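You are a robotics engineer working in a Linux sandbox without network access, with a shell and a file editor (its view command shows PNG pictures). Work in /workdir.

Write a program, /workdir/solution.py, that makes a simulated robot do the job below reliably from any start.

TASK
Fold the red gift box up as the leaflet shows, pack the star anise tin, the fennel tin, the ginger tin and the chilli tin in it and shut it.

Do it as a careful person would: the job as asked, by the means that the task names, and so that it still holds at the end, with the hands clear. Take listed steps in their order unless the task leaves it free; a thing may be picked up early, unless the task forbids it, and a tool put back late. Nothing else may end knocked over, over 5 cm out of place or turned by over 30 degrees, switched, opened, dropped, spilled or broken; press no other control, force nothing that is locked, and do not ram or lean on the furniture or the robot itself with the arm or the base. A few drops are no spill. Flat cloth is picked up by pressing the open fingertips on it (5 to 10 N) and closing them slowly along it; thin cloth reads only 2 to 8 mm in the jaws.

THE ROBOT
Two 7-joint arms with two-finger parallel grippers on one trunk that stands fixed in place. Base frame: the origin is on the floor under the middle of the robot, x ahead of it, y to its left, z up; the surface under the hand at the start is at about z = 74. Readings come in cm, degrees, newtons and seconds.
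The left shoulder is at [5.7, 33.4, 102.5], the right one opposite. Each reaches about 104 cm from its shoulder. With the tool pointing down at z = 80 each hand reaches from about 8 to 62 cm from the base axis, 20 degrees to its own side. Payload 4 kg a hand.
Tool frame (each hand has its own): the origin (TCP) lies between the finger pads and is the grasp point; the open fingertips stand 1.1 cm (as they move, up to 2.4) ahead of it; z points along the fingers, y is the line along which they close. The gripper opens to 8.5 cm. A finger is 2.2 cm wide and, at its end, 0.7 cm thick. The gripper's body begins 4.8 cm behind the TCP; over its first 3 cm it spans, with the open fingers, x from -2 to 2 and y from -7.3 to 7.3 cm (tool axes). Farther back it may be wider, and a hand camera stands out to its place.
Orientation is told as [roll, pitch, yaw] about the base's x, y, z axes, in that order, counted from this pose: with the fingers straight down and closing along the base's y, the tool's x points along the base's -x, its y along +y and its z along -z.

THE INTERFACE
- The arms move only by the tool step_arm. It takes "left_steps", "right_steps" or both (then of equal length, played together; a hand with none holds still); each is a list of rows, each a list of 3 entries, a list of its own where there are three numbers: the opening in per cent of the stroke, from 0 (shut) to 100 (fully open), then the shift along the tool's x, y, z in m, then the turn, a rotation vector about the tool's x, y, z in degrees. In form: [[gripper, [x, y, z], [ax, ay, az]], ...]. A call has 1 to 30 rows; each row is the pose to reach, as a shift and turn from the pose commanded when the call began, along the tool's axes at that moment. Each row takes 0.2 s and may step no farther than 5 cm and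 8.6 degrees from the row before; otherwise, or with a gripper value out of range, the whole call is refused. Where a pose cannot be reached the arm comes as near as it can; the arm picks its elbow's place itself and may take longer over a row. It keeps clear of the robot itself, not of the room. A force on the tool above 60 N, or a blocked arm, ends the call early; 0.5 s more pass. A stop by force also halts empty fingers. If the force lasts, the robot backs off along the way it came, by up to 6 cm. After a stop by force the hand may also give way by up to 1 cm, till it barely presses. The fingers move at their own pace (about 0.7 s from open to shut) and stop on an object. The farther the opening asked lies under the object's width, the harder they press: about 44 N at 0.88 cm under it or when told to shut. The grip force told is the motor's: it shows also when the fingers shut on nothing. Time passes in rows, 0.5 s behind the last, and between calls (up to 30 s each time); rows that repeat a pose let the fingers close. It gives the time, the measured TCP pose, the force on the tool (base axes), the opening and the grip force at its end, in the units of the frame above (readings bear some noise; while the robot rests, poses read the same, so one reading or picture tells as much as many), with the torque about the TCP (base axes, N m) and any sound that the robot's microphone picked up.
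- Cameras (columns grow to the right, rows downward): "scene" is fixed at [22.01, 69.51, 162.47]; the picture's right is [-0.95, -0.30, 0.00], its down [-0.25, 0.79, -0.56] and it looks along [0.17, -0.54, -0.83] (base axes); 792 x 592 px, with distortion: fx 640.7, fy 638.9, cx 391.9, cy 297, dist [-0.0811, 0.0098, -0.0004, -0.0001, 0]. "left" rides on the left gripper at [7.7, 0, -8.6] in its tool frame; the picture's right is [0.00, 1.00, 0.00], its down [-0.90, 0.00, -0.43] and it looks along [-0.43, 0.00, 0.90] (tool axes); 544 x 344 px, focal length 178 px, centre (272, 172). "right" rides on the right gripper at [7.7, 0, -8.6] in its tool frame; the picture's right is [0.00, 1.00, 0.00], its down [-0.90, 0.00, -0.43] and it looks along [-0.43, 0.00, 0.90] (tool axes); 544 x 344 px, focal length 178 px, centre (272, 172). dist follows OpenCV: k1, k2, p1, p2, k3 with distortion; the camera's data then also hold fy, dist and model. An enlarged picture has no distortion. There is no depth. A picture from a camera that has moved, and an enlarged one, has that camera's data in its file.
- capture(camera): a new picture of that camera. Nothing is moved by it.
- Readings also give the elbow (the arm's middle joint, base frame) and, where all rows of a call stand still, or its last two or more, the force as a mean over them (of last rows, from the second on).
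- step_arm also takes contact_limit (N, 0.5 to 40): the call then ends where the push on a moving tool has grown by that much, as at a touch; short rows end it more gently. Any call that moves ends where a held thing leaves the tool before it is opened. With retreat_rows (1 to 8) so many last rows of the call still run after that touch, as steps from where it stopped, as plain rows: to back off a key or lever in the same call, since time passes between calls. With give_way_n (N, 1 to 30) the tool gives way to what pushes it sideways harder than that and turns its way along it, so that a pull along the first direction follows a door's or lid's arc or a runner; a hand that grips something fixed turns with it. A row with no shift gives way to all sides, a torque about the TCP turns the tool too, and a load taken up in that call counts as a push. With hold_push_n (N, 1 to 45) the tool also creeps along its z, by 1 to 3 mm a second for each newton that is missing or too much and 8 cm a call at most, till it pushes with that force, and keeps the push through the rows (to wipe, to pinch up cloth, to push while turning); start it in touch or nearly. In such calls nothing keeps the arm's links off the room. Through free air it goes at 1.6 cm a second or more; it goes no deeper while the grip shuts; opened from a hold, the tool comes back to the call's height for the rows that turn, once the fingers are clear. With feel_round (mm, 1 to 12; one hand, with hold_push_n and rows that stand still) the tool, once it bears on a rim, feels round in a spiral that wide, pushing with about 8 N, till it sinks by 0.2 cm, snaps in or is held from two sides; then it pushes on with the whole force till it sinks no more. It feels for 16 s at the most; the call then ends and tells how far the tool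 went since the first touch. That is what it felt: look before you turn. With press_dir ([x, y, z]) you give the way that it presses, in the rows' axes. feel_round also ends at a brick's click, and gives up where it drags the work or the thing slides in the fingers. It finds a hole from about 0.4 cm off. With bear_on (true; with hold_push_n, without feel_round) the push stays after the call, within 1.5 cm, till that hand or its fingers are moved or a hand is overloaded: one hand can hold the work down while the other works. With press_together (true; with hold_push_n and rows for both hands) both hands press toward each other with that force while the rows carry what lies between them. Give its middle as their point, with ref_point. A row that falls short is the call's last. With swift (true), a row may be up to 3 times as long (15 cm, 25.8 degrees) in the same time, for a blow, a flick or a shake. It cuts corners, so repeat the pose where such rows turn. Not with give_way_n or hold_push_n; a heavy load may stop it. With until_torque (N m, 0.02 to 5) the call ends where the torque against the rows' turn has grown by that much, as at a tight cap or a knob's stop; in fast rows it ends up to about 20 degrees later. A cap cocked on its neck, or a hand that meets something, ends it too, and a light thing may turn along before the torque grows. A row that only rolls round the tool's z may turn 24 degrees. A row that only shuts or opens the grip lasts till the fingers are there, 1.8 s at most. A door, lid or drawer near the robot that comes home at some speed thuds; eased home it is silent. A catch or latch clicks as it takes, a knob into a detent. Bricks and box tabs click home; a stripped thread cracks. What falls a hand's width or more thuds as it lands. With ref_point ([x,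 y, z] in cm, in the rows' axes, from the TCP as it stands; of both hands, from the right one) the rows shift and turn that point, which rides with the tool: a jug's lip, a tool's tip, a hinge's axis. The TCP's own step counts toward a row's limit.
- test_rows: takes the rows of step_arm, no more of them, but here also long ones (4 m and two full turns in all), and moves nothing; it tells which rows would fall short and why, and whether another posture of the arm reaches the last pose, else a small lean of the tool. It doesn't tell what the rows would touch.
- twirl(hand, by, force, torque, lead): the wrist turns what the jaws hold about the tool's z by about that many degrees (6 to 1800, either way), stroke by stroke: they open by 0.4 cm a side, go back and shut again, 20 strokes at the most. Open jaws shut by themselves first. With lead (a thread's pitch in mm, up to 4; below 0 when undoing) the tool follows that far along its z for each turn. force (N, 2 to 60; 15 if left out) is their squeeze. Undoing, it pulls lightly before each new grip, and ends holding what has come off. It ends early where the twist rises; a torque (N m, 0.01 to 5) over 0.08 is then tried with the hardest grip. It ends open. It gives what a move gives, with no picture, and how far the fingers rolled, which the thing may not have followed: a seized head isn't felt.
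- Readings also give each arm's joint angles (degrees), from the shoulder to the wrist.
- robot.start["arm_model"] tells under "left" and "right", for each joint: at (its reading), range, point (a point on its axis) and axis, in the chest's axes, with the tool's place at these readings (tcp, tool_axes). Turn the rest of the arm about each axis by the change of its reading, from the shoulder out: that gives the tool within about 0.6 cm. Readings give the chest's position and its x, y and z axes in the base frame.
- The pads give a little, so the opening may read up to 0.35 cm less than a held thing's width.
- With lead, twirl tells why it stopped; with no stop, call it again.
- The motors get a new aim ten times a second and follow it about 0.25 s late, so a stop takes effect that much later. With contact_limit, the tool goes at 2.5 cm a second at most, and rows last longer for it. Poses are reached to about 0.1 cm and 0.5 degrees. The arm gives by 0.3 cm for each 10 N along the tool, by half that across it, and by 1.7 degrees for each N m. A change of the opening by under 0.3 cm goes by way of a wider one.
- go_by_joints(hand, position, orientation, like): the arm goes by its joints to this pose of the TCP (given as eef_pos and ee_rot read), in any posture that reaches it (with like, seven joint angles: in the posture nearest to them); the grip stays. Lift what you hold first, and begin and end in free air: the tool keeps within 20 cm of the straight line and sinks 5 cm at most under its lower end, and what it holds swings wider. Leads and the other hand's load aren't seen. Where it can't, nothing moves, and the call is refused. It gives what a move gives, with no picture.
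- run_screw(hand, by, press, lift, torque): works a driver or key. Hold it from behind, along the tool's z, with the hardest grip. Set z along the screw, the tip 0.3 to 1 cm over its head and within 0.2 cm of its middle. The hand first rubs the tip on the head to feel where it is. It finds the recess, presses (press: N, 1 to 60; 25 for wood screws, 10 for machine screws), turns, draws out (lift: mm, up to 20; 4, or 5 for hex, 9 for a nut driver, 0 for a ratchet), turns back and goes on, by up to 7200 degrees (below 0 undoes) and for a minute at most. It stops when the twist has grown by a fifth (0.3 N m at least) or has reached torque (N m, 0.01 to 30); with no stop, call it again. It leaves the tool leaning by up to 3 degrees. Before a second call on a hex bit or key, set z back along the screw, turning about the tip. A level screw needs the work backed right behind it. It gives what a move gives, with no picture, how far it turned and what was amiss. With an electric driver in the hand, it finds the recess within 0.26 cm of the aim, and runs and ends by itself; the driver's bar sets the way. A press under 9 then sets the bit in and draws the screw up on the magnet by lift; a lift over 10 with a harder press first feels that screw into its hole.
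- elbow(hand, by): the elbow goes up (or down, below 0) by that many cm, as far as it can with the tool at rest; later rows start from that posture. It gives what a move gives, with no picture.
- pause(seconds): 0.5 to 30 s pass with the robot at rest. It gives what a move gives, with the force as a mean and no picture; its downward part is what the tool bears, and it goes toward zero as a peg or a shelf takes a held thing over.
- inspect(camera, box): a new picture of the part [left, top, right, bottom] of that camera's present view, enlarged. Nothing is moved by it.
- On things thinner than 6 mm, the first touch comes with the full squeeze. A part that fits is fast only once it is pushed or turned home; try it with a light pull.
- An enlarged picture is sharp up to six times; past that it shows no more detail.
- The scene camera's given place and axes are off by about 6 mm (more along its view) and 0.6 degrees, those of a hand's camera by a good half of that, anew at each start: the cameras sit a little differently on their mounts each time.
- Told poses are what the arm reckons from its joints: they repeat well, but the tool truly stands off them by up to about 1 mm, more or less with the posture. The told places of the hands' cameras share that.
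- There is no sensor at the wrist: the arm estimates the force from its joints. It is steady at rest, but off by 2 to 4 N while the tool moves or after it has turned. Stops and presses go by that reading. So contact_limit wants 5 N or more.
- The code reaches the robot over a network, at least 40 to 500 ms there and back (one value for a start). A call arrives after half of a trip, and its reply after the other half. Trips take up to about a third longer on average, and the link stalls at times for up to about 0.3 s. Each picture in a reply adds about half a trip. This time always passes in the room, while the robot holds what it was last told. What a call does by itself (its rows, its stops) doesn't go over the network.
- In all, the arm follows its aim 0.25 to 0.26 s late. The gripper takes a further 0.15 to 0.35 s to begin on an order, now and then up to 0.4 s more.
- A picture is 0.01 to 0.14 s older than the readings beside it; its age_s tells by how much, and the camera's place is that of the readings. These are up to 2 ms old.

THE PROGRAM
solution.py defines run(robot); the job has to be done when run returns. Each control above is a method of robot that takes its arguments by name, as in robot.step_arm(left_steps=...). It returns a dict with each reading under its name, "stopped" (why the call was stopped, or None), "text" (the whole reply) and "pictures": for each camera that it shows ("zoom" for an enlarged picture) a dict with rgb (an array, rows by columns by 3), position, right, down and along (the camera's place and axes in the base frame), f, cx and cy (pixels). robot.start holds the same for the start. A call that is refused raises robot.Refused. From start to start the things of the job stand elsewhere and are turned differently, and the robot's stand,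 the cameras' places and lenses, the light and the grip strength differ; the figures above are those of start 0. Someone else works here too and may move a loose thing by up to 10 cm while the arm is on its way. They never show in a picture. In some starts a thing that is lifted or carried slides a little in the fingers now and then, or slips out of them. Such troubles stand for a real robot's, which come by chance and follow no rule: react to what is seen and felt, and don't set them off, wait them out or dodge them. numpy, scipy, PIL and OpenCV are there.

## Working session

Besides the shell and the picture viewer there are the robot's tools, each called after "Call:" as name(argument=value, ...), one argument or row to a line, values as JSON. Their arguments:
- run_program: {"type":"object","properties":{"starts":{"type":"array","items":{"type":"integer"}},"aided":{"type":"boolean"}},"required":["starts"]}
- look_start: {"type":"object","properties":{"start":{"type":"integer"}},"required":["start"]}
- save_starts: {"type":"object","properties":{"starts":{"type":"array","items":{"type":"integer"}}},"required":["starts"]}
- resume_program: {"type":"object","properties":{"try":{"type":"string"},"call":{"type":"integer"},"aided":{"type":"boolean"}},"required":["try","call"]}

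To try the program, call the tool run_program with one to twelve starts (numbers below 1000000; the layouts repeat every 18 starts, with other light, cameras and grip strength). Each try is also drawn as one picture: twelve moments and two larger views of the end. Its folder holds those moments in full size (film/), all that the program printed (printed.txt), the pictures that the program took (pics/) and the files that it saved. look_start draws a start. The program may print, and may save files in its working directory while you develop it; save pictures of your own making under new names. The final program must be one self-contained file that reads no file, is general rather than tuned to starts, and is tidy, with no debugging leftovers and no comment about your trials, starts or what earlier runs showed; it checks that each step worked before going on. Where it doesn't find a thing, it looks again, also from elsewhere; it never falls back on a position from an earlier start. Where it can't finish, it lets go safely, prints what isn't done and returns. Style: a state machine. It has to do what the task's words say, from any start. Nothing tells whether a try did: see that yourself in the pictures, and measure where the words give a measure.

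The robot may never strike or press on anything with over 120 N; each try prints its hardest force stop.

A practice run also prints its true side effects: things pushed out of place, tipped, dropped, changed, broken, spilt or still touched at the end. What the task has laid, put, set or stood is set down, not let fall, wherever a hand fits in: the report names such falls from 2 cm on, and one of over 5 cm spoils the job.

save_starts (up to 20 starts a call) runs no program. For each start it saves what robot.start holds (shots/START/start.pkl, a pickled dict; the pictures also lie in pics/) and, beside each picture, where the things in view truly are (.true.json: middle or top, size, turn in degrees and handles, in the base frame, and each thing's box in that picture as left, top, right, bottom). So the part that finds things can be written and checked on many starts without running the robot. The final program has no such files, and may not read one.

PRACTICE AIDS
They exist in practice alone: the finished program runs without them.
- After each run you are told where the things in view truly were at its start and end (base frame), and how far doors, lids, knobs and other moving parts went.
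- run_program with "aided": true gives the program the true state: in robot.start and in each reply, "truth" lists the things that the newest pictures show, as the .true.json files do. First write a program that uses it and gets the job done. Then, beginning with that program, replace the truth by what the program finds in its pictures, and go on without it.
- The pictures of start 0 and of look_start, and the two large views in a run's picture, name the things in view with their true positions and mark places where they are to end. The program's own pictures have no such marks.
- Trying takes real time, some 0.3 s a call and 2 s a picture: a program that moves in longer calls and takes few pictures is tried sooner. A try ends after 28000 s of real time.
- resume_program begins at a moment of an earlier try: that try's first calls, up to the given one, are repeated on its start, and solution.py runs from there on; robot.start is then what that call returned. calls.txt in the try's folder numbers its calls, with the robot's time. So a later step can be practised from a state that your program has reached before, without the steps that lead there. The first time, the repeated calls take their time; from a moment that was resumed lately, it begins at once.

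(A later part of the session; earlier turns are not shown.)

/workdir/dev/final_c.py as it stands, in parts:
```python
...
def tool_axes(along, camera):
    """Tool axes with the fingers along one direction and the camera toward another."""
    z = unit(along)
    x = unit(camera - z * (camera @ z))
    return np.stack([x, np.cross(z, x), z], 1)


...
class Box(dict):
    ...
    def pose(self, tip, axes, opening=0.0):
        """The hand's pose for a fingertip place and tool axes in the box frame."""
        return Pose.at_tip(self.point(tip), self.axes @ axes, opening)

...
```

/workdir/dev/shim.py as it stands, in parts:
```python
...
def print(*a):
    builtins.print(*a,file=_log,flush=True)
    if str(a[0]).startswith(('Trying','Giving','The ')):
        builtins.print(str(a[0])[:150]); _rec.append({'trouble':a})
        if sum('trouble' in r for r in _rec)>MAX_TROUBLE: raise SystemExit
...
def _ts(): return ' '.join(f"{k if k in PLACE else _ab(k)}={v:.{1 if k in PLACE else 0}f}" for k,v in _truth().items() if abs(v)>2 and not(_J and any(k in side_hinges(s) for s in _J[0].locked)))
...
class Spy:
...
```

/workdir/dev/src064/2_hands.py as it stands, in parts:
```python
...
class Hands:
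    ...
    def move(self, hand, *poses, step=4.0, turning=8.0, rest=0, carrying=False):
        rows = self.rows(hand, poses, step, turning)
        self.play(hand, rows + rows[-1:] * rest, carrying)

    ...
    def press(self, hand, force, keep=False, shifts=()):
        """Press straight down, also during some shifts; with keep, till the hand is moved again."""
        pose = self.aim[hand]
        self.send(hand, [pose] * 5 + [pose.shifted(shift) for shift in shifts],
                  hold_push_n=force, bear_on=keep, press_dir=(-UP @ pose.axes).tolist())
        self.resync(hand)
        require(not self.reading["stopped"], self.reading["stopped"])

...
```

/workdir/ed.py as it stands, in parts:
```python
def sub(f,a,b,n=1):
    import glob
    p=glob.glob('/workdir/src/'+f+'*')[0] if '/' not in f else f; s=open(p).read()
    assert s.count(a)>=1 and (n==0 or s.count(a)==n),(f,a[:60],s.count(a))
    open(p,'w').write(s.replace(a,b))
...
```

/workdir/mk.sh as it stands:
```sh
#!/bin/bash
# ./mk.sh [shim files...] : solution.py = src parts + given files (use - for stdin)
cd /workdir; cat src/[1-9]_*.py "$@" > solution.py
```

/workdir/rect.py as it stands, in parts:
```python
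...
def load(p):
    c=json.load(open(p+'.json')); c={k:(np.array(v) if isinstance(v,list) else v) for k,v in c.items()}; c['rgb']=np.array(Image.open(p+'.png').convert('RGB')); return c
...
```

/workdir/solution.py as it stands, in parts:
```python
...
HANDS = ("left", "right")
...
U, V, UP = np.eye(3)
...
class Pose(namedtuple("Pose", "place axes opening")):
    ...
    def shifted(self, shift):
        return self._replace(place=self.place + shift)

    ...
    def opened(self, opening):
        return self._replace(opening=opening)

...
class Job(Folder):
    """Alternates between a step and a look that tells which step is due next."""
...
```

```bash
cd /workdir && cat dev/shim.py | cut -c1-220; cat dev/resume.py
```

```text
# ===== dev shim =====
import pickle, builtins, time, traceback
np.set_printoptions(precision=2,suppress=True,linewidth=200)
_log=open('log.txt','w'); _rec=[]; _th={}; _J=[]; _n=[0]; STOP_AFTER=None; MAX_TROUBLE=9
def print(*a):
    builtins.print(*a,file=_log,flush=True)
    if str(a[0]).startswith(('Trying','Giving','The ')):
        builtins.print(str(a[0])[:150]); _rec.append({'trouble':a})
        if sum('trouble' in r for r in _rec)>MAX_TROUBLE: raise SystemExit
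def _tn(k):
    return 'red gift box '+{'front':'front wall','back':'back wall','tuck':'tuck flap'}.get(k,k).replace('outer','outer wall').replace('inner','inner wall').replace(' top',' wall top').replace('wing','lid wing')
def _ab(k): return ''.join(w[0] for w in k.split()) if ' ' in k else k[0].upper()
def _truth():
    t={k:_th[_tn(k)]['now'] for k in HINGES if _tn(k) in _th}
    if 'red gift box' in _th:
        x=_th['red gift box']; t.update(x=x['centre'][0],y=x['centre'][1],yaw=x['yaw'])
        for k,o in(('back',0),('lid',0),('front',180),('left outer',90),('right outer',-90)):
            if _tn(k) in _th: a=_th[_tn(k)]['axis']; t['yaw']=x['yaw']+float(np.clip(wrap(np.degrees(np.arctan2(a[1],a[0]))-o-x['yaw']),-.5,.5)); break
    return t
def _ts(): return ' '.join(f"{k if k in PLACE else _ab(k)}={v:.{1 if k in PLACE else 0}f}" for k,v in _truth().items() if abs(v)>2 and not(_J and any(k in side_hinges(s) for s in _J[0].locked)))
def _tins(): return {k[:2]:(*x['centre'],x['tilt']) for k,x in _th.items() if k.endswith(' tin')}
class Spy:
    def __init__(s,r): s.r=r; s.start=r.start; s.Refused=r.Refused
    def __getattr__(s,name):
        def call(**k):
            r=getattr(s.r,name)(**k); _n[0]+=1; t=r.get('truth',[]); t=t['things'] if isinstance(t,dict) else t
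            if name not in('capture','inspect'): _th.clear()
            _th.update({x['name']:x for x in t})
            if name in('step_arm','go_by_joints'):
                h=k.get('hand') or ('left' if 'left_steps' in k else 'right'); fs=[f for f in traceback.extract_stack() if f.name not in('call','send','play','move','travel','grip','raise_elbow')][-1]
                print('  .',_n[0],name[0],h[0],fs.name,fs.lineno,'F',np.round(r[h+'_force']).astype(int),'w',r[h+'_grip_width'],r[h+'_grip_force'],_ts(),_tins() if 'tin' in fs.name else '','q',np.round(r[h+'_joint angles
                for l in r['text'].split('\n'):
                    if not l.startswith(('left_','right_','time_s','chest','stops so','hardest press')) and 'joints allow' not in l: print('  !',_n[0],fs.name,l[:200])
            return r
        return call
_view=Bench.view
def view(s,hand,points=None):
    v=_view(s,hand,points); v.meta=dict(hand=hand,n=_n[0],place=v.told_place,f=v.focal,poses=[tuple(s.hands.measured(h)) for h in HANDS]); return v
Bench.view=view
def _state(s): return dict(box=s.box and dict(s.box),expected=dict(s.expected),locked=set(s.locked),mounts={h:m.tolist() for h,m in s.mounts.items()},far_limit=s.far_limit and float(s.far_limit),packed=dict(s.packed),tra
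def _note(kind,views,**k): _rec.append(dict(kind=kind,n=_n[0],views=[v.meta for v in views],state=_state(_J[0]),truth=_truth(),tins=_tins(),**k))
_refine=refine
def refine(views,box,spreads,*a,**k):
    b,sh=_refine(views,box,spreads,*a,**k); t=_truth(); kind=traceback.extract_stack()[-2].name; _note(kind,views,got=dict(b)); m=sum(v.missing(b) for v in views)
    print(' ',kind,_n[0],f'share {sh:.2f} miss {m[0]:.0f}/{m[1]:.0f} err',np.array([b[k]-t.get(k,np.nan) for k in PLACE]),' '.join(f'{_ab(k)}:{b[k]:.0f}/{t[k]:.0f}' for k in HINGES if k in t and abs(b[k]-t[k])>2.5 and ki
    return b,sh
_ft=find_tins
def find_tins(views,*a,**k):
    T=_ft(views,*a,**k); P=np.array(list(_tins().values())).reshape(-1,4); _note('tins',views,args=a)
    print('  tins',_n[0],len(T),cdist([t.middle[:2] for t in T],P[:,:2]).min(1) if len(P) and T else ''); return T
def run(robot,state=None,n0=0):
    if state: robot.start['arm_model']=state.pop('arm_model'); robot.start.update({'chest position':[0,0,102.47],'chest axes':np.eye(3)}); _n[0]=n0
    j=Job(Spy(robot)); _J.append(j); t0=time.time()
    if state:
        j.__dict__.update(state); j.box=Box(j.box); j.mounts={h:np.array(m) for h,m in j.mounts.items()}
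        j.loose_tins,j.boxed_tins=([Tin(np.array(t[0]),UP if t[1][2] else np.array(t[1]),t[2]) for t in T] for T in(j.loose_tins,j.boxed_tins)); j.tray_spots=list(np.array(j.tray_spots))
        for h in HANDS:
            if j.hands.aim[h].opening<.1: j.hands.aim[h]=j.hands.aim[h].opened(0.)
    def wrapd(st,f):
        def g(*a):
            if st is not State.LOOK:
                print('STEP',st.name,*a,'call',_n[0],'t',j.hands.reading['time_s']); _rec.append(dict(kind='step',step=st.name,args=a,n=_n[0],state=_state(j)))
                if st.name in (STOP_AFTER or '').split(): raise SystemExit
            f(*a)
        return g
    j.actions={st:wrapd(st,f) for st,f in j.actions.items()}
    try: j.run()
    except SystemExit: pass
    finally: print('END',_ts(),_tins(),'real',round(time.time()-t0),'cpu',round(time.process_time())); pickle.dump(_rec,open('rec.pkl','wb'))
"resume.py run call [extra python lines]: stub that resumes the state machine at a recorded step"
import sys,pickle
run,n=sys.argv[1],int(sys.argv[2])
r=[r for r in pickle.load(open(f'/workdir/runs/{run}/rec.pkl','rb')) if r.get('kind')=='step' and r['n']==n][0]
st=dict(r['state']); s=int(run.split('start')[1].split('_')[0])
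import os
st['arm_model']=pickle.load(open(f'/workdir/shots/{s if os.path.exists(f"/workdir/shots/{s}") else 0}/start.pkl','rb'))['arm_model']
print(f'_run=run\n_S={st!r}\ndef run(robot): _run(robot,_S,{n})'.replace('np.float64',''))
```

```bash
cd /workdir && cat > dev/toppress.py <<'E'
def run(robot):
    robot.start['arm_model']=_AM; robot.start.update({'chest position':[0,0,102.47],'chest axes':np.eye(3)})
    j=Job(Spy(robot)); _J.append(j); h=j.hands
    for k in HANDS:
        if h.aim[k].opening<.5: h.aim[k]=h.aim[k].opened(0.)
    h.robot.capture(camera='scene') if hasattr(h,'robot') else None
    def show(tag):
        t=_th.get('red gift box right wall top'); builtins.print(tag,_ts(),'| top',t and t['centre'],t and t['now'],'hand',h.reading['right_eef_pos'],h.reading['right_force'])
    p=h.aim['right']; out=np.array([0,-1.,0])
    h.move('right',p); show('before')
    for d in DS:
        q=p.shifted(-out*d); h.move('right',q)
        h.press('right',25,shifts=np.outer(np.sin(np.arange(1,17)*np.pi/4),out*.35)); show(f'pressed {d}')
        h.move('right',q.shifted(UP*1)); show('lifted')
E
python3 - <<'E' > /tmp/am.py
import pickle
print('_AM='+repr(pickle.load(open('/workdir/shots/2/start.pkl','rb'))['arm_model']).replace('np.float64',''))
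E
(cat /tmp/am.py; echo "DS=[0,0.35]") | ./mk.sh dev/shim.py dev/toppress.py - ; python3 -c "import ast;ast.parse(open('solution.py').read())"; grep -n 'self.robot' src/2_hands.py | head -3
```

```text
65:        self.robot = robot
97:        self.reading = self.robot.step_arm(**options)
165:            self.reading = self.robot.go_by_joints(hand=hand, position=pose.place.tolist(),
```

Call:
resume_program(
  try="076_start308",
  call=235,
  aided=true,
)

```text
start 308: the program ran to its end; ended at 721 s after 8 calls; force stops 0; side effects: gift box left back ear is still touched; gift box right roll is still touched; picture: runs/077_start308/film.png
truly, at the start (base frame, cm): red gift box middle [33.5, 16.3, 74.1], turned -82.0 degrees; star anise tin middle [32.7, -30.1, 76.0], turned -170.0 degrees; red gift box inside top [33.9, 16.3, 74.3], turned -82.0 degrees; fennel tin middle [38.6, -25.1, 76.0], turned -145.0 degrees; ginger tin middle [27.6, -24.2, 76.0], turned -120.0 degrees; chilli tin middle [33.6, -19.2, 76.0], turned -95.0 degrees; red t-shirt middle [63.8, -33.2, 78.8], its own corners (two of the hem, then the upper outer ends) [[73.2, -32.4, 74.7], [62.8, -35.1, 74.6], [71.9, -20.3, 75.6], [70.7, -39.2, 74.5]], the middle of its top edge [52.8, -30.0, 74.9], 12% lying open; washing tub middle [74.0, -31.0, 78.2], turned -90.0 degrees; red gift box right lid wing middle [53.3, 7.5, 74.1], turned to 0.0 degrees (shut 90.0, open 0.0); red gift box right back ear middle [44.3, 5.0, 74.1], turned to 0.0 degrees (shut 90.0, open 0.0); red gift box lid middle [51.6, 18.9, 74.1], turned to -0.0 degrees (shut 90.0, open 0.0); red gift box tuck flap middle [60.2, 20.1, 74.1], turned to -0.0 degrees (shut 90.0, open 0.0); red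 gift box back wall middle [42.6, 17.6, 74.1], turned to -0.0 degrees (shut 90.0, open 0.0); leaflet middle [77.8, 21.2, 87.3], turned -85.0 degrees; red gift box right outer wall middle [35.4, 3.0, 74.1], turned to 0.0 degrees (shut 90.0, open 0.0); blue t-shirt middle [84.7, -30.3, 79.0], its own corners (two of the hem, then the upper outer ends) [[74.8, -26.1, 74.6], [78.0, -27.9, 74.5], [75.0, -34.3, 77.4], [75.0, -32.9, 74.8]], the middle of its top edge [90.5, -32.5, 82.2], 12% lying open
truly, at the end (base frame, cm): red gift box middle [42.6, 28.1, 74.2], turned -93.0 degrees; star anise tin middle [32.7, -30.1, 76.0], turned -170.0 degrees; red gift box inside top [43.0, 28.1, 74.3], turned -93.0 degrees; fennel tin middle [38.6, -25.1, 76.0], turned -145.0 degrees; ginger tin middle [27.6, -24.2, 76.0], turned -120.0 degrees; chilli tin middle [33.6, -19.2, 76.0], turned -95.0 degrees; red gift box right wall top middle [42.1, 18.2, 80.3], turned to 83.7 degrees (shut 90.0, open 0.0); red gift box left back ear middle [46.5, 38.2, 77.1], turned to 82.9 degrees (shut 90.0, open 0.0); red gift box right inner wall middle [42.1, 18.5, 77.3], turned to 95.6 degrees (shut 90.0, open 0.0); red gift box right outer wall middle [42.1, 17.8, 77.2], turned to 90.3 degrees (shut 90.0, open 0.0); red gift box left front ear middle [39.5, 38.6, 77.2], turned to 81.8 degrees (shut 90.0, open 0.0); red gift box left outer wall middle [43.2, 41.5, 74.2], turned to 0.6 degrees (shut 90.0, open 0.0); red gift box right back ear middle [45.5, 17.9, 77.1], turned to 89.9 degrees (shut 90.0, open 0.0); red gift box right front ear middle [38.5, 18.3, 77.2], turned to 89.9 degrees (shut 90.0, open 0.0); red gift box right lid wing middle [48.3, 16.3, 86.4], turned to -1.4 degrees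 (shut 90.0, open 0.0); red gift box left wall top middle [43.4, 44.9, 74.2], turned to -0.8 degrees (shut 90.0, open 0.0)
truly, parts that move: red gift box right lid wing turns from 90 (shut) to 0 (open) degrees: 0 at the start, -1.5 to 0.7 on the way, -1.4 at the end; red gift box right back ear turns from 90 (shut) to 0 (open) degrees: 0 at the start, -5.6 to 155.4 on the way, 89.9 at the end; red gift box lid turns from 90 (shut) to 0 (open) degrees: -0 at the start, -0 to 0.2 on the way, 0.1 at the end; red gift box tuck flap turns from 90 (shut) to 0 (open) degrees: -0 at the start, -0 to -0 on the way, -0 at the end; red gift box back wall turns from 90 (shut) to 0 (open) degrees: -0 at the start, -0.1 to 62.6 on the way, 62.4 at the end; red gift box right outer wall turns from 90 (shut) to 0 (open) degrees: 0 at the start, -0.1 to 90.5 on the way, 90.3 at the end; red gift box left lid wing turns from 90 (shut) to 0 (open) degrees: 0 at the start, 0 to 0.4 on the way, 0.3 at the end; red gift box left back ear turns from 90 (shut) to 0 (open) degrees: 0 at the start, -24.5 to 154.1 on the way, 82.9 at the end
before lfe=82 lbe=82 rbe=90 ro=90 rt=80 ri=99 x=42.6 y=28.0 yaw=-92.5 | top [42.2, 18.0, 80.3] 80.0 hand [42.2, 17.73, 83.27] [-1.7, 0.1, 0.7]
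pressed 0 lfe=82 lbe=83 rbe=91 ro=90 rt=83 ri=96 x=42.7 y=28.1 yaw=-92.3 | top [42.2, 18.2, 80.3] 82.8 hand [42.29, 17.89, 82.78] [-4.4, -4.6, 23.2]
lifted lfe=82 lbe=82 rbe=90 ro=90 rt=83 ri=96 x=42.6 y=27.9 yaw=-92.5 | top [42.1, 17.9, 80.3] 82.9 hand [42.18, 17.61, 82.85] [-2.0, 0.9, 3.7]
pressed 0.35 lfe=82 lbe=83 rbe=91 ro=90 rt=84 ri=96 x=42.7 y=28.2 yaw=-92.3 | top [42.2, 18.3, 80.3] 83.7 hand [42.32, 18.0, 82.75] [-4.1, -7.1, 24.0]
lifted lfe=82 lbe=83 rbe=90 ro=90 rt=84 ri=96 x=42.6 y=28.1 yaw=-92.9 | top [42.1, 18.2, 80.3] 83.7 hand [42.2, 17.95, 82.83] [-1.0, -2.0, 3.4]
```

```bash
cd /workdir && sed -n '/    def resync/,/    def press/p' src/2_hands.py | head -30; sed -i 's/q.shifted(UP\*1)/q.shifted(UP*3)/' dev/toppress.py; (cat /tmp/am.py; echo "DS=[0.6]") | ./mk.sh dev/shim.py dev/toppress.py -
```

```text
    def resync(self, hand):
        self.aim[hand] = self.measured(hand).opened(self.aim[hand].opening)

    def send(self, hand, rows, **options):
        """Play up to 30 poses in one call."""
        start = self.aim[hand]
        options[hand + "_steps"] = [
            [float(np.clip(100 * pose.opening / STROKE, 0, 100)),
             ((pose.place - start.place) @ start.axes / 100).tolist(),
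             rotvec(start.axes.T @ pose.axes).tolist()] for pose in rows]
        self.reading = self.robot.step_arm(**options)
        self.clicks += "".join(re.findall("heard:.*", self.reading["text"])).count("click")
        self.aim[hand] = rows[-1]

    def play(self, hand, rows, carrying=False):
        """Play poses row by row, going on after harmless interruptions."""
        while rows:
            self.send(hand, rows[:30])
            stop = self.reading["stopped"]
            short = re.search(r"out of reach.*?row (\d+).*short by ([\d.]+) cm and ([\d.]+)",
                              self.reading["text"])
            if not stop and not short:
                rows = rows[30:]
                continue
            row = short or re.search(r"row (\d+)", stop)
            done = int(row[1]) if row else 30
            self.aim[hand] = rows[:done][-1]
            self.resync(hand)
            require(not stop or ("left the tool" in stop and not carrying), stop)
            require(not short or (float(short[2]) < 1.5 and float(short[3]) < 10),
```

Call:
resume_program(
  try="076_start308",
  call=235,
  aided=true,
)

```text
start 308: the program ran to its end; ended at 714 s after 5 calls; force stops 0; side effects: gift box left back ear is still touched; picture: runs/078_start308/film.png
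truly, at the start (base frame, cm): red gift box middle [33.5, 16.3, 74.1], turned -82.0 degrees; star anise tin middle [32.7, -30.1, 76.0], turned -170.0 degrees; red gift box inside top [33.9, 16.3, 74.3], turned -82.0 degrees; fennel tin middle [38.6, -25.1, 76.0], turned -145.0 degrees; ginger tin middle [27.6, -24.2, 76.0], turned -120.0 degrees; chilli tin middle [33.6, -19.2, 76.0], turned -95.0 degrees; red t-shirt middle [63.8, -33.2, 78.8], its own corners (two of the hem, then the upper outer ends) [[73.2, -32.4, 74.7], [62.8, -35.1, 74.6], [71.9, -20.3, 75.6], [70.7, -39.2, 74.5]], the middle of its top edge [52.8, -30.0, 74.9], 12% lying open; washing tub middle [74.0, -31.0, 78.2], turned -90.0 degrees; red gift box right lid wing middle [53.3, 7.5, 74.1], turned to 0.0 degrees (shut 90.0, open 0.0); red gift box right back ear middle [44.3, 5.0, 74.1], turned to 0.0 degrees (shut 90.0, open 0.0); red gift box lid middle [51.6, 18.9, 74.1], turned to -0.0 degrees (shut 90.0, open 0.0); red gift box tuck flap middle [60.2, 20.1, 74.1], turned to -0.0 degrees (shut 90.0, open 0.0); red gift box back wall middle [42.6, 17.6, 74.1], turned to -0.0 degrees (shut 90.0, open 0.0); leaflet middle [77.8, 21.2, 87.3], turned -85.0 degrees; red gift box right outer wall middle [35.4, 3.0, 74.1], turned to 0.0 degrees (shut 90.0, open 0.0); blue t-shirt middle [84.7, -30.3, 79.0], its own corners (two of the hem, then the upper outer ends) [[74.8, -26.1, 74.6], [78.0, -27.9, 74.5], [75.0, -34.3, 77.4], [75.0, -32.9, 74.8]], the middle of its top edge [90.5, -32.5, 82.2], 12% lying open
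truly, at the end (base frame, cm): red gift box middle [42.6, 28.1, 74.2], turned -93.0 degrees; star anise tin middle [32.7, -30.1, 76.0], turned -170.0 degrees; red gift box inside top [43.0, 28.0, 74.3], turned -93.0 degrees; fennel tin middle [38.6, -25.1, 76.0], turned -145.0 degrees; ginger tin middle [27.6, -24.2, 76.0], turned -120.0 degrees; chilli tin middle [33.6, -19.2, 76.0], turned -95.0 degrees; red gift box left back ear middle [46.5, 38.2, 77.1], turned to 82.6 degrees (shut 90.0, open 0.0); red gift box right wall top middle [42.2, 18.0, 80.2], turned to 92.9 degrees (shut 90.0, open 0.0); red gift box left front ear middle [39.5, 38.6, 77.3], turned to 81.9 degrees (shut 90.0, open 0.0); red gift box left outer wall middle [43.2, 41.4, 74.2], turned to 0.6 degrees (shut 90.0, open 0.0); red gift box right lid wing middle [48.4, 16.3, 86.4], turned to -1.4 degrees (shut 90.0, open 0.0); red gift box right outer wall middle [42.2, 17.7, 77.2], turned to 89.5 degrees (shut 90.0, open 0.0); red gift box right inner wall middle [42.2, 18.4, 77.2], turned to 86.4 degrees (shut 90.0, open 0.0); red gift box right front ear middle [38.6, 18.2, 77.2], turned to 89.5 degrees (shut 90.0, open 0.0); red gift box right back ear middle [45.6, 17.9, 77.1], turned to 89.5 degrees (shut 90.0, open 0.0); red gift box left wall top middle [43.4, 44.8, 74.3], turned to -0.8 degrees (shut 90.0, open 0.0)
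truly, parts that move: red gift box right lid wing turns from 90 (shut) to 0 (open) degrees: 0 at the start, -1.4 to 0 on the way, -1.4 at the end; red gift box right back ear turns from 90 (shut) to 0 (open) degrees: 0 at the start, 0 to 90.1 on the way, 89.5 at the end; red gift box lid turns from 90 (shut) to 0 (open) degrees: -0 at the start, -0 to -0 on the way, -0 at the end; red gift box tuck flap turns from 90 (shut) to 0 (open) degrees: -0 at the start, -0 to -0 on the way, -0 at the end; red gift box back wall turns from 90 (shut) to 0 (open) degrees: -0 at the start, -0 to -0 on the way, -0 at the end; red gift box right outer wall turns from 90 (shut) to 0 (open) degrees: 0 at the start, 0 to 90.4 on the way, 89.5 at the end; red gift box left back ear turns from 90 (shut) to 0 (open) degrees: 82.5 at the start, 82.5 to 82.8 on the way, 82.6 at the end; red gift box right wall top turns from 90 (shut) to 0 (open) degrees: 80 at the start, 80 to 94 on the way, 92.9 at the end
before lfe=82 lbe=82 rfe=90 rbe=90 ro=90 rt=80 ri=99 x=42.6 y=28.0 yaw=-92.5 | top [42.2, 18.0, 80.3] 80.0 hand [42.2, 17.73, 83.27] [-1.8, 0.4, 0.7]
pressed 0.6 lfe=82 lbe=83 rfe=90 rbe=90 ro=90 rt=94 ri=86 x=42.7 y=28.2 yaw=-92.3 | top [42.3, 18.3, 80.2] 94.0 hand [42.4, 18.57, 82.7] [-4.0, -4.4, 23.7]
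lifted lfe=82 lbe=83 rfe=90 rbe=90 ro=90 rt=93 ri=86 x=42.6 y=28.0 yaw=-92.5 | top [42.2, 18.0, 80.2] 92.9 hand [42.1, 18.09, 84.55] [-2.1, -0.3, 0.2]
```

```bash
cd /workdir && (cat /tmp/am.py; echo "DS=[1.05]") | ./mk.sh dev/shim.py dev/toppress.py -
```

```text
(no output)
```

Call:
resume_program(
  try="076_start308",
  call=235,
  aided=true,
)

```text
start 308: the program ran to its end; ended at 715 s after 5 calls; force stops 0; side effects: gift box left back ear is still touched; picture: runs/079_start308/film.png
truly, at the start (base frame, cm): red gift box middle [33.5, 16.3, 74.1], turned -82.0 degrees; star anise tin middle [32.7, -30.1, 76.0], turned -170.0 degrees; red gift box inside top [33.9, 16.3, 74.3], turned -82.0 degrees; fennel tin middle [38.6, -25.1, 76.0], turned -145.0 degrees; ginger tin middle [27.6, -24.2, 76.0], turned -120.0 degrees; chilli tin middle [33.6, -19.2, 76.0], turned -95.0 degrees; red t-shirt middle [63.8, -33.2, 78.8], its own corners (two of the hem, then the upper outer ends) [[73.2, -32.4, 74.7], [62.8, -35.1, 74.6], [71.9, -20.3, 75.6], [70.7, -39.2, 74.5]], the middle of its top edge [52.8, -30.0, 74.9], 12% lying open; washing tub middle [74.0, -31.0, 78.2], turned -90.0 degrees; red gift box right lid wing middle [53.3, 7.5, 74.1], turned to 0.0 degrees (shut 90.0, open 0.0); red gift box right back ear middle [44.3, 5.0, 74.1], turned to 0.0 degrees (shut 90.0, open 0.0); red gift box lid middle [51.6, 18.9, 74.1], turned to -0.0 degrees (shut 90.0, open 0.0); red gift box tuck flap middle [60.2, 20.1, 74.1], turned to -0.0 degrees (shut 90.0, open 0.0); red gift box back wall middle [42.6, 17.6, 74.1], turned to -0.0 degrees (shut 90.0, open 0.0); leaflet middle [77.8, 21.2, 87.3], turned -85.0 degrees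; red gift box right outer wall middle [35.4, 3.0, 74.1], turned to 0.0 degrees (shut 90.0, open 0.0); blue t-shirt middle [84.7, -30.3, 79.0], its own corners (two of the hem, then the upper outer ends) [[74.8, -26.1, 74.6], [78.0, -27.9, 74.5], [75.0, -34.3, 77.4], [75.0, -32.9, 74.8]], the middle of its top edge [90.5, -32.5, 82.2], 12% lying open
truly, at the end (base frame, cm): red gift box middle [43.0, 27.9, 74.2], turned -91.0 degrees; star anise tin middle [32.7, -30.1, 76.0], turned -170.0 degrees; red gift box inside top [43.4, 27.9, 74.3], turned -91.0 degrees; fennel tin middle [38.6, -25.1, 76.0], turned -145.0 degrees; ginger tin middle [27.6, -24.2, 76.0], turned -120.0 degrees; chilli tin middle [33.6, -19.2, 76.0], turned -95.0 degrees; red gift box left back ear middle [46.5, 38.3, 77.1], turned to 80.6 degrees (shut 90.0, open 0.0); red gift box right wall top middle [42.9, 17.8, 80.2], turned to 93.9 degrees (shut 90.0, open 0.0); red gift box left front ear middle [39.5, 38.3, 77.3], turned to 81.8 degrees (shut 90.0, open 0.0); red gift box left outer wall middle [43.1, 41.3, 74.2], turned to 0.5 degrees (shut 90.0, open 0.0); red gift box right inner wall middle [42.9, 18.2, 77.2], turned to 85.4 degrees (shut 90.0, open 0.0); red gift box right outer wall middle [42.9, 17.5, 77.2], turned to 89.6 degrees (shut 90.0, open 0.0); red gift box right lid wing middle [49.2, 16.3, 86.4], turned to -1.4 degrees (shut 90.0, open 0.0); red gift box right front ear middle [39.3, 17.9, 77.2], turned to 89.5 degrees (shut 90.0, open 0.0); red gift box left wall top middle [43.1, 44.7, 74.3], turned to -0.8 degrees (shut 90.0, open 0.0); red gift box left lid wing middle [49.3, 39.2, 86.4], turned to 0.3 degrees (shut 90.0, open 0.0)
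truly, parts that move: red gift box right lid wing turns from 90 (shut) to 0 (open) degrees: 0 at the start, -1.4 to 0 on the way, -1.4 at the end; red gift box right back ear turns from 90 (shut) to 0 (open) degrees: 0 at the start, 0 to 89.8 on the way, 89.8 at the end; red gift box lid turns from 90 (shut) to 0 (open) degrees: -0 at the start, -0 to -0 on the way, -0 at the end; red gift box tuck flap turns from 90 (shut) to 0 (open) degrees: -0 at the start, -0 to -0 on the way, -0 at the end; red gift box back wall turns from 90 (shut) to 0 (open) degrees: -0 at the start, -0 to -0 on the way, -0 at the end; red gift box right outer wall turns from 90 (shut) to 0 (open) degrees: 0 at the start, 0 to 90.3 on the way, 89.6 at the end; red gift box left back ear turns from 90 (shut) to 0 (open) degrees: 82.5 at the start, 80.6 to 82.5 on the way, 80.6 at the end; red gift box right wall top turns from 90 (shut) to 0 (open) degrees: 80 at the start, 80 to 94.4 on the way, 93.9 at the end
before lfe=82 lbe=82 rfe=90 rbe=90 ro=90 rt=80 ri=99 x=42.6 y=28.0 yaw=-92.5 | top [42.2, 18.0, 80.3] 80.0 hand [42.2, 17.73, 83.27] [-1.6, 0.3, 0.9]
pressed 1.05 lfe=82 lbe=82 rfe=90 rbe=90 ro=90 rt=94 ri=86 x=42.6 y=27.9 yaw=-92.3 | top [42.2, 18.0, 80.2] 94.4 hand [42.35, 19.22, 82.15] [-3.8, -2.2, 23.8]
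lifted lfe=82 lbe=81 rfe=90 ro=90 rt=94 ri=85 x=43.0 y=27.9 yaw=-90.6 | top [42.9, 17.8, 80.2] 93.9 hand [42.1, 18.33, 84.43] [-0.4, -0.9, -0.3]
```

```bash
cd /workdir && (cat /tmp/am.py; echo "DS=[0.35]") | ./mk.sh dev/shim.py dev/toppress.py -
```

```text
(no output)
```

Call:
resume_program(
  try="076_start308",
  call=235,
  aided=true,
)

```text
start 308: the program ran to its end; ended at 714 s after 5 calls; force stops 0; side effects: gift box left back ear is still touched; picture: runs/080_start308/film.png
truly, at the start (base frame, cm): red gift box middle [33.5, 16.3, 74.1], turned -82.0 degrees; star anise tin middle [32.7, -30.1, 76.0], turned -170.0 degrees; red gift box inside top [33.9, 16.3, 74.3], turned -82.0 degrees; fennel tin middle [38.6, -25.1, 76.0], turned -145.0 degrees; ginger tin middle [27.6, -24.2, 76.0], turned -120.0 degrees; chilli tin middle [33.6, -19.2, 76.0], turned -95.0 degrees; red t-shirt middle [63.8, -33.2, 78.8], its own corners (two of the hem, then the upper outer ends) [[73.2, -32.4, 74.7], [62.8, -35.1, 74.6], [71.9, -20.3, 75.6], [70.7, -39.2, 74.5]], the middle of its top edge [52.8, -30.0, 74.9], 12% lying open; washing tub middle [74.0, -31.0, 78.2], turned -90.0 degrees; red gift box right lid wing middle [53.3, 7.5, 74.1], turned to 0.0 degrees (shut 90.0, open 0.0); red gift box right back ear middle [44.3, 5.0, 74.1], turned to 0.0 degrees (shut 90.0, open 0.0); red gift box lid middle [51.6, 18.9, 74.1], turned to -0.0 degrees (shut 90.0, open 0.0); red gift box tuck flap middle [60.2, 20.1, 74.1], turned to -0.0 degrees (shut 90.0, open 0.0); red gift box back wall middle [42.6, 17.6, 74.1], turned to -0.0 degrees (shut 90.0, open 0.0); leaflet middle [77.8, 21.2, 87.3], turned -85.0 degrees; red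 gift box right outer wall middle [35.4, 3.0, 74.1], turned to 0.0 degrees (shut 90.0, open 0.0); blue t-shirt middle [84.7, -30.3, 79.0], its own corners (two of the hem, then the upper outer ends) [[74.8, -26.1, 74.6], [78.0, -27.9, 74.5], [75.0, -34.3, 77.4], [75.0, -32.9, 74.8]], the middle of its top edge [90.5, -32.5, 82.2], 12% lying open
truly, at the end (base frame, cm): red gift box middle [42.6, 28.1, 74.2], turned -93.0 degrees; star anise tin middle [32.7, -30.1, 76.0], turned -170.0 degrees; red gift box inside top [43.0, 28.0, 74.3], turned -93.0 degrees; fennel tin middle [38.6, -25.1, 76.0], turned -145.0 degrees; ginger tin middle [27.6, -24.2, 76.0], turned -120.0 degrees; chilli tin middle [33.6, -19.2, 76.0], turned -95.0 degrees; red gift box left back ear middle [46.5, 38.2, 77.1], turned to 82.6 degrees (shut 90.0, open 0.0); red gift box right wall top middle [42.1, 18.0, 80.2], turned to 92.8 degrees (shut 90.0, open 0.0); red gift box left front ear middle [39.5, 38.6, 77.3], turned to 81.9 degrees (shut 90.0, open 0.0); red gift box left outer wall middle [43.2, 41.4, 74.2], turned to 0.6 degrees (shut 90.0, open 0.0); red gift box right lid wing middle [48.4, 16.3, 86.4], turned to -1.4 degrees (shut 90.0, open 0.0); red gift box right outer wall middle [42.1, 17.7, 77.2], turned to 89.5 degrees (shut 90.0, open 0.0); red gift box right inner wall middle [42.2, 18.4, 77.2], turned to 86.6 degrees (shut 90.0, open 0.0); red gift box right front ear middle [38.6, 18.2, 77.2], turned to 89.5 degrees (shut 90.0, open 0.0); red gift box right back ear middle [45.5, 17.9, 77.1], turned to 89.5 degrees (shut 90.0, open 0.0); red gift box left wall top middle [43.4, 44.8, 74.3], turned to -0.8 degrees (shut 90.0, open 0.0)
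truly, parts that move: red gift box right lid wing turns from 90 (shut) to 0 (open) degrees: 0 at the start, -1.4 to 0 on the way, -1.4 at the end; red gift box right back ear turns from 90 (shut) to 0 (open) degrees: 0 at the start, 0 to 90.1 on the way, 89.5 at the end; red gift box lid turns from 90 (shut) to 0 (open) degrees: -0 at the start, -0 to -0 on the way, -0 at the end; red gift box tuck flap turns from 90 (shut) to 0 (open) degrees: -0 at the start, -0 to -0 on the way, -0 at the end; red gift box back wall turns from 90 (shut) to 0 (open) degrees: -0 at the start, -0 to -0 on the way, -0 at the end; red gift box right outer wall turns from 90 (shut) to 0 (open) degrees: 0 at the start, 0 to 90.4 on the way, 89.5 at the end; red gift box left back ear turns from 90 (shut) to 0 (open) degrees: 82.5 at the start, 82.5 to 82.7 on the way, 82.6 at the end; red gift box right wall top turns from 90 (shut) to 0 (open) degrees: 80 at the start, 80 to 93.6 on the way, 92.8 at the end
before lfe=82 lbe=82 rfe=90 rbe=90 ro=90 rt=80 ri=99 x=42.6 y=28.0 yaw=-92.5 | top [42.2, 18.0, 80.3] 80.0 hand [42.2, 17.73, 83.27] [-1.8, 0.4, 0.7]
pressed 0.35 lfe=82 lbe=83 rfe=90 rbe=90 ro=90 rt=94 ri=87 x=42.7 y=28.1 yaw=-92.3 | top [42.2, 18.2, 80.2] 93.6 hand [42.36, 18.3, 82.72] [-5.2, -5.0, 23.5]
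lifted lfe=82 lbe=83 rfe=90 rbe=90 ro=90 rt=93 ri=87 x=42.6 y=28.0 yaw=-92.9 | top [42.1, 18.0, 80.2] 92.8 hand [42.09, 17.91, 84.62] [-2.0, -0.1, 0.3]
```

```bash
cd /workdir && python3 - <<'E'
from ed import sub
sub('5','''        above = box.pose(line + out * 9.95 + UP * 6.8, tool_axes(-UP, -V))
''','''        give = 0.0 if self.locked else 0.3      # held only by an ear, the box yields a little
        above = box.pose(line + out * (9.95 - give) + UP * 6.8, tool_axes(-UP, -V))
''')
E
./mk.sh && cp solution.py dev/final_d.py && md5sum solution.py && python3 -c "import solution" && diff dev/final_c.py solution.py; cat src/6_job.py
```

```text
f92d5a14e15f52c1b32a22f05c0c3c1a  solution.py
1361c1361,1362
<         above = box.pose(line + out * 9.95 + UP * 6.8, tool_axes(-UP, -V))
---
>         give = 0.0 if self.locked else 0.3      # held only by an ear, the box yields a little
>         above = box.pose(line + out * (9.95 - give) + UP * 6.8, tool_axes(-UP, -V))
# -------------------------------------------------------- the state machine

class State(Enum):
    SURVEY = "find the blank and the tins"
    LOOK = "see how the box stands"
    FRONT_EDGE = "lift the front wall"
    FRONT_WALL = "crease the front wall"
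    SLIDE = "slide the box to x {:.0f}, y {:.0f}"
    HANDLE = "lift a back ear"
    BACK_WALL = "raise the back wall"
    EAR = "fold the {} {} ear in"
    SIDE_WALL = "fold and lock the {} side wall"
    WING = "fold the {} lid wing"
    TUCK = "crease the tuck flap"
    TIN = "pack the {} tin"
    LID = "shut the lid"
    PRESS = "press the lid home"
    DONE = "done"


class Job(Folder):
    """Alternates between a step and a look that tells which step is due next."""

    ATTEMPTS = 6

    def __init__(self, robot):
        super().__init__(robot)
        self.actions = {
            State.SURVEY: self.survey,
            State.LOOK: self.look,
            State.FRONT_EDGE: self.lift_front_wall,
            State.FRONT_WALL: self.crease_front_wall,
            State.SLIDE: self.slide,
            State.HANDLE: self.lift_back_ear,
            State.BACK_WALL: self.raise_back_wall,
            State.EAR: self.fold_ear,
            State.SIDE_WALL: self.fold_side_wall,
            State.WING: self.fold_wing,
            State.TUCK: self.crease_tuck,
            State.TIN: self.pack_tin,
            State.LID: self.shut_lid,
            State.PRESS: self.press_lid,
        }
        self.attempts = Counter()

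    def at_place(self, x, y, steps):
        """The steps, led by a slide if the box is not at the place that they need."""
        off = np.hypot(self.box["x"] - x, self.box["y"] - y) > 2.5 or abs(wrap(self.box["yaw"] - FACING)) > 5
        return [(State.SLIDE, round(x), round(y))] + steps if steps and off else steps

    def steps_due(self):
        """What is left to do, in order, as states with their arguments."""
        if self.far_limit is None:
            return [(State.SURVEY,)]
        box = self.box
        sides = [side for side in ("right", "left") if side not in self.locked]
        front = [(State.FRONT_EDGE,)] * (box["front"] < 36)
        front += [(State.FRONT_WALL,)] * (box["front"] < 76 and box["back"] < 10)
        back = [(State.HANDLE,)] * (box["left back ear"] < 30) + [(State.BACK_WALL,)]
        walls = [(State.EAR, side, end) for side in sides[::-1] for end in ("front", "back")
                 if box[f"{side} {end} ear"] < 74]
        walls += [(State.SIDE_WALL, side) for side in sides]
        rest = [(State.WING, side) for side in HANDS if box[side + " wing"] < 80]
        rest += [(State.TUCK,)] * (box["tuck"] < 30)
        rest += [(State.TIN, name) for name in TIN_COLOURS if name not in self.packed]
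        rest += [(State.LID,)] * (box["lid"] < 68) + [(State.PRESS,)] * (box["lid"] < 87)

        # The box is folded well clear of the tins, and packed near them.
        tins_y = max(spot[1] for spot in self.tray_spots)
        fold_y = np.clip(tins_y + 34, 28.5, 31)
        pack_y = np.clip(tins_y + 20, 16, 18)
        return (front
                + self.at_place(np.clip(self.far_limit - 29.6, 31, 40), fold_y, back * (box["back"] < 45))
                + self.at_place(43, fold_y, walls) + self.at_place(44, pack_y, rest))

    def run(self):
        state, *arguments = self.steps_due()[0]
        while state is not State.DONE:
            title = state.value.format(*arguments)
            self.attempts[title] += 1
            if self.attempts[title] > self.ATTEMPTS:
                left = [step.value.format(*more) for step, *more in self.steps_due()]
                print(f"Giving up: could not {title}. Not done: {'; '.join(left)}.")
                return
            try:
                self.actions[state](*arguments)
            except (Trouble, self.robot.Refused) as trouble:
                print(f"Trying to {title}: {trouble}")
                self.let_go()
                state, arguments = state if state is State.SURVEY else State.LOOK, ()
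                continue
            if state in (State.SURVEY, State.LOOK):
                del self.attempts[title]
                state, *arguments = (self.steps_due() or [(State.DONE,)])[0]
            else:
                state, arguments = State.LOOK, ()
        print("The box is folded, packed and shut.")


def run(robot):
    Job(robot).run()
```

Call:
run_program(
  starts=[396,397,398,399,402,403,404,405,406,407,408,412],
)

```text
start 396: the program ran to its end; ended at 1269 s after 465 calls; force stops 0; side effects: none; picture: runs/081_start396/film.png
truly, at the start (base frame, cm): red gift box middle [38.5, 24.1, 74.1], turned -105.0 degrees; star anise tin middle [36.9, -6.5, 76.0], turned -14.0 degrees; red gift box inside top [38.9, 24.0, 74.3], turned -105.0 degrees; fennel tin middle [29.4, -8.6, 76.0], turned 11.0 degrees; ginger tin middle [39.0, -14.0, 76.0], turned 36.0 degrees; chilli tin middle [31.5, -16.1, 76.0], turned 61.0 degrees; spice tray middle [34.2, -11.3, 74.6], turned 16.0 degrees; red gift box back wall middle [47.4, 21.6, 74.1], turned to -0.0 degrees (shut 90.0, open 0.0); red gift box left back ear middle [50.6, 34.0, 74.1], turned to 0.0 degrees (shut 90.0, open 0.0); red gift box left outer wall middle [42.0, 37.0, 74.1], turned to 0.0 degrees (shut 90.0, open 0.0); red gift box lid middle [56.1, 19.3, 74.1], turned to -0.0 degrees (shut 90.0, open 0.0); red gift box left lid wing middle [59.2, 30.3, 74.1], turned to 0.0 degrees (shut 90.0, open 0.0); red gift box left wall top middle [42.9, 40.3, 74.1], turned to 0.0 degrees (shut 90.0, open 0.0); red gift box left inner wall middle [43.8, 43.5, 74.1], turned to 0.0 degrees (shut 90.0, open 0.0); red gift box front wall middle [29.7, 26.5, 74.1], turned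 to 0.0 degrees (shut 90.0, open 0.0); red gift box right back ear middle [43.9, 9.4, 74.1], turned to 0.0 degrees (shut 90.0, open 0.0)
truly, at the end (base frame, cm): red gift box middle [44.0, 16.2, 74.1], turned -90.0 degrees; red gift box right wall top middle [44.1, 6.1, 80.2], turned to 91.8 degrees (shut 90.0, open 0.0); red gift box left wall top middle [44.0, 26.2, 80.2], turned to 91.9 degrees (shut 90.0, open 0.0); red gift box right lid wing middle [44.0, 7.0, 77.8], turned to 91.0 degrees (shut 90.0, open 0.0); red gift box right front ear middle [40.5, 6.1, 77.2], turned to 89.5 degrees (shut 90.0, open 0.0); red gift box right outer wall middle [44.1, 5.8, 77.2], turned to 89.5 degrees (shut 90.0, open 0.0); red gift box left lid wing middle [44.0, 25.3, 77.8], turned to 91.5 degrees (shut 90.0, open 0.0); red gift box left front ear middle [40.4, 26.2, 77.2], turned to 89.5 degrees (shut 90.0, open 0.0); red gift box left outer wall middle [44.0, 26.5, 77.2], turned to 89.6 degrees (shut 90.0, open 0.0); red gift box left inner wall middle [44.0, 25.8, 77.2], turned to 87.5 degrees (shut 90.0, open 0.0); spice tray middle [34.2, -11.3, 74.6], turned 16.0 degrees; red gift box lid middle [44.1, 16.2, 80.1], turned to 90.2 degrees (shut 90.0, open 0.0); red gift box tuck flap middle [38.1, 16.1, 77.2], turned to 89.3 degrees (shut 90.0, open 0.0); red gift box front wall middle [37.7, 16.1, 77.2], turned to 87.1 degrees (shut 90.0, open 0.0); red gift box back wall middle [50.1, 16.2, 77.2], turned to 91.2 degrees (shut 90.0, open 0.0); red t-shirt middle [68.8, -28.3, 78.8], its own corners (two of the hem, then the upper outer ends) [[78.2, -27.4, 74.7], [67.8, -30.2, 74.6], [76.9, -15.3, 75.6], [75.7, -34.2, 74.5]], the middle of its top edge [57.8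, -25.0, 74.9], 12% lying open
truly, parts that move: red gift box back wall turns from 90 (shut) to 0 (open) degrees: -0 at the start, -0.1 to 91.2 on the way, 91.2 at the end; red gift box left back ear turns from 90 (shut) to 0 (open) degrees: 0 at the start, -25.3 to 155.7 on the way, 89.5 at the end; red gift box left outer wall turns from 90 (shut) to 0 (open) degrees: 0 at the start, -0.1 to 90.4 on the way, 89.6 at the end; red gift box lid turns from 90 (shut) to 0 (open) degrees: -0 at the start, -40.6 to 90.2 on the way, 90.2 at the end; red gift box left lid wing turns from 90 (shut) to 0 (open) degrees: 0 at the start, 0 to 164.2 on the way, 91.5 at the end; red gift box left wall top turns from 90 (shut) to 0 (open) degrees: 0 at the start, -0.9 to 99 on the way, 91.9 at the end; red gift box left inner wall turns from 90 (shut) to 0 (open) degrees: 0 at the start, 0 to 110.8 on the way, 87.5 at the end; red gift box front wall turns from 90 (shut) to 0 (open) degrees: 0 at the start, 0 to 161.4 on the way, 87.1 at the end
Trying to pack the chilli tin: the tin is no longer where it was
The box is folded, packed and shut.

start 397: the program ran to its end; ended at 1270 s after 449 calls; force stops 0; side effects: none; picture: runs/081_start397/film.png
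truly, at the start (base frame, cm): red gift box middle [44.5, 18.3, 74.1], turned -59.0 degrees; star anise tin middle [46.5, -30.0, 76.0], turned -102.0 degrees; red gift box inside top [44.8, 18.5, 74.3], turned -59.0 degrees; fennel tin middle [44.0, -22.6, 76.0], turned -77.0 degrees; ginger tin middle [39.1, -32.4, 76.0], turned -52.0 degrees; chilli tin middle [36.6, -25.0, 76.0], turned -27.0 degrees; red gift box right outer wall middle [51.5, 6.8, 74.1], turned to 0.0 degrees (shut 90.0, open 0.0); red gift box right wall top middle [53.2, 4.0, 74.1], turned to 0.0 degrees (shut 90.0, open 0.0); red gift box right back ear middle [58.9, 12.1, 74.1], turned to 0.0 degrees (shut 90.0, open 0.0); red gift box right inner wall middle [55.0, 1.1, 74.1], turned to 0.0 degrees (shut 90.0, open 0.0); red gift box right front ear middle [43.4, 2.7, 74.1], turned to -0.0 degrees (shut 90.0, open 0.0); red gift box back wall middle [52.3, 23.1, 74.1], turned to -0.0 degrees (shut 90.0, open 0.0); red gift box right lid wing middle [66.1, 18.1, 74.1], turned to 0.0 degrees (shut 90.0, open 0.0); red gift box front wall middle [36.6, 13.5, 74.1], turned to 0.0 degrees (shut 90.0, open 0.0); spice tray middle [41.6, -27.5, 74.6], turned -72.0 degrees; red gift box lid middle [60.0, 27.8, 74.1], turned to -0.0 degrees (shut 90.0, open 0.0)
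truly, at the end (base frame, cm): red gift box middle [44.1, 16.3, 74.1], turned -90.0 degrees; red gift box right wall top middle [44.0, 6.3, 80.2], turned to 91.5 degrees (shut 90.0, open 0.0); red gift box left wall top middle [44.1, 26.3, 80.2], turned to 91.6 degrees (shut 90.0, open 0.0); red gift box right front ear middle [40.4, 6.3, 77.3], turned to 89.5 degrees (shut 90.0, open 0.0); red gift box right outer wall middle [44.0, 6.0, 77.2], turned to 89.5 degrees (shut 90.0, open 0.0); red gift box right lid wing middle [44.0, 7.2, 77.8], turned to 91.7 degrees (shut 90.0, open 0.0); red gift box right inner wall middle [44.0, 6.7, 77.2], turned to 87.8 degrees (shut 90.0, open 0.0); red gift box left front ear middle [40.5, 26.3, 77.3], turned to 89.5 degrees (shut 90.0, open 0.0); red gift box left lid wing middle [44.1, 25.4, 77.8], turned to 92.2 degrees (shut 90.0, open 0.0); red gift box left outer wall middle [44.1, 26.7, 77.2], turned to 89.6 degrees (shut 90.0, open 0.0); red gift box left inner wall middle [44.1, 25.9, 77.2], turned to 87.7 degrees (shut 90.0, open 0.0); red gift box lid middle [44.1, 16.3, 80.0], turned to 90.9 degrees (shut 90.0, open 0.0); red gift box front wall middle [37.7, 16.3, 77.2], turned to 86.1 degrees (shut 90.0, open 0.0); red gift box tuck flap middle [38.2, 16.3, 77.1], turned to 88.6 degrees (shut 90.0, open 0.0); red gift box back wall middle [50.1, 16.3, 77.2], turned to 91.3 degrees (shut 90.0, open 0.0); spice tray middle [41.6, -27.5, 74.6], turned -72.0 degrees
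truly, parts that move: red gift box right outer wall turns from 90 (shut) to 0 (open) degrees: 0 at the start, -0.1 to 91.3 on the way, 89.5 at the end; red gift box right wall top turns from 90 (shut) to 0 (open) degrees: 0 at the start, -0.8 to 98.5 on the way, 91.5 at the end; red gift box right back ear turns from 90 (shut) to 0 (open) degrees: 0 at the start, -5.6 to 156.9 on the way, 89.6 at the end; red gift box right inner wall turns from 90 (shut) to 0 (open) degrees: 0 at the start, 0 to 111.6 on the way, 87.8 at the end; red gift box right front ear turns from 90 (shut) to 0 (open) degrees: -0 at the start, -75 to 150.7 on the way, 89.5 at the end; red gift box back wall turns from 90 (shut) to 0 (open) degrees: -0 at the start, -0.1 to 91.3 on the way, 91.3 at the end; red gift box right lid wing turns from 90 (shut) to 0 (open) degrees: 0 at the start, -1.4 to 167.3 on the way, 91.7 at the end; red gift box front wall turns from 90 (shut) to 0 (open) degrees: 0 at the start, 0 to 161.4 on the way, 86.1 at the end
The box is folded, packed and shut.

start 398: the program ran to its end; ended at 1201 s after 444 calls; force stops 0; side effects: none; picture: runs/081_start398/film.png
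truly, at the start (base frame, cm): red gift box middle [33.5, 16.3, 74.1], turned -82.0 degrees; star anise tin middle [32.7, -30.1, 76.0], turned -170.0 degrees; red gift box inside top [33.9, 16.3, 74.3], turned -82.0 degrees; fennel tin middle [38.6, -25.1, 76.0], turned -145.0 degrees; ginger tin middle [27.6, -24.2, 76.0], turned -120.0 degrees; chilli tin middle [33.6, -19.2, 76.0], turned -95.0 degrees; red gift box back wall middle [42.6, 17.6, 74.1], turned to -0.0 degrees (shut 90.0, open 0.0); red gift box right back ear middle [44.3, 5.0, 74.1], turned to 0.0 degrees (shut 90.0, open 0.0); red gift box lid middle [51.6, 18.9, 74.1], turned to -0.0 degrees (shut 90.0, open 0.0); red gift box right lid wing middle [53.3, 7.5, 74.1], turned to 0.0 degrees (shut 90.0, open 0.0); red t-shirt middle [63.8, -33.2, 78.8], its own corners (two of the hem, then the upper outer ends) [[73.2, -32.4, 74.7], [62.8, -35.1, 74.6], [71.9, -20.3, 75.6], [70.7, -39.2, 74.5]], the middle of its top edge [52.8, -30.0, 74.9], 12% lying open; spice tray middle [33.1, -24.6, 74.6], turned -140.0 degrees; red gift box right outer wall middle [35.4, 3.0, 74.1], turned to 0.0 degrees (shut 90.0, open 0.0); red gift box right wall top middle [35.9, -0.3, 74.1], turned to 0.0 degrees (shut 90.0, open 0.0); red gift box tuck flap middle [60.2, 20.1, 74.1], turned to -0.0 degrees (shut 90.0, open 0.0); red gift box left back ear middle [40.7, 30.2, 74.1], turned to 0.0 degrees (shut 90.0, open 0.0)
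truly, at the end (base frame, cm): red gift box middle [44.1, 16.1, 74.1], turned -90.0 degrees; red gift box right wall top middle [44.1, 6.1, 80.2], turned to 91.3 degrees (shut 90.0, open 0.0); red gift box left wall top middle [44.1, 26.2, 80.2], turned to 92.8 degrees (shut 90.0, open 0.0); red gift box right lid wing middle [44.0, 7.1, 77.9], turned to 93.0 degrees (shut 90.0, open 0.0); red gift box right front ear middle [40.5, 6.1, 77.2], turned to 89.5 degrees (shut 90.0, open 0.0); red gift box right outer wall middle [44.1, 5.8, 77.2], turned to 89.5 degrees (shut 90.0, open 0.0); red gift box left lid wing middle [44.1, 25.4, 77.9], turned to 89.0 degrees (shut 90.0, open 0.0); red gift box left front ear middle [40.6, 26.2, 77.2], turned to 89.5 degrees (shut 90.0, open 0.0); red gift box left outer wall middle [44.1, 26.5, 77.2], turned to 89.6 degrees (shut 90.0, open 0.0); red gift box left inner wall middle [44.1, 25.8, 77.2], turned to 86.5 degrees (shut 90.0, open 0.0); red gift box lid middle [44.1, 16.1, 80.2], turned to 89.5 degrees (shut 90.0, open 0.0); red gift box tuck flap middle [38.2, 16.2, 77.4], turned to 89.9 degrees (shut 90.0, open 0.0); red gift box front wall middle [37.8, 16.2, 77.2], turned to 86.5 degrees (shut 90.0, open 0.0); red gift box back wall middle [50.2, 16.1, 77.2], turned to 91.2 degrees (shut 90.0, open 0.0); spice tray middle [33.1, -24.6, 74.6], turned -140.0 degrees; leaflet middle [77.8, 21.2, 87.3], turned -85.0 degrees
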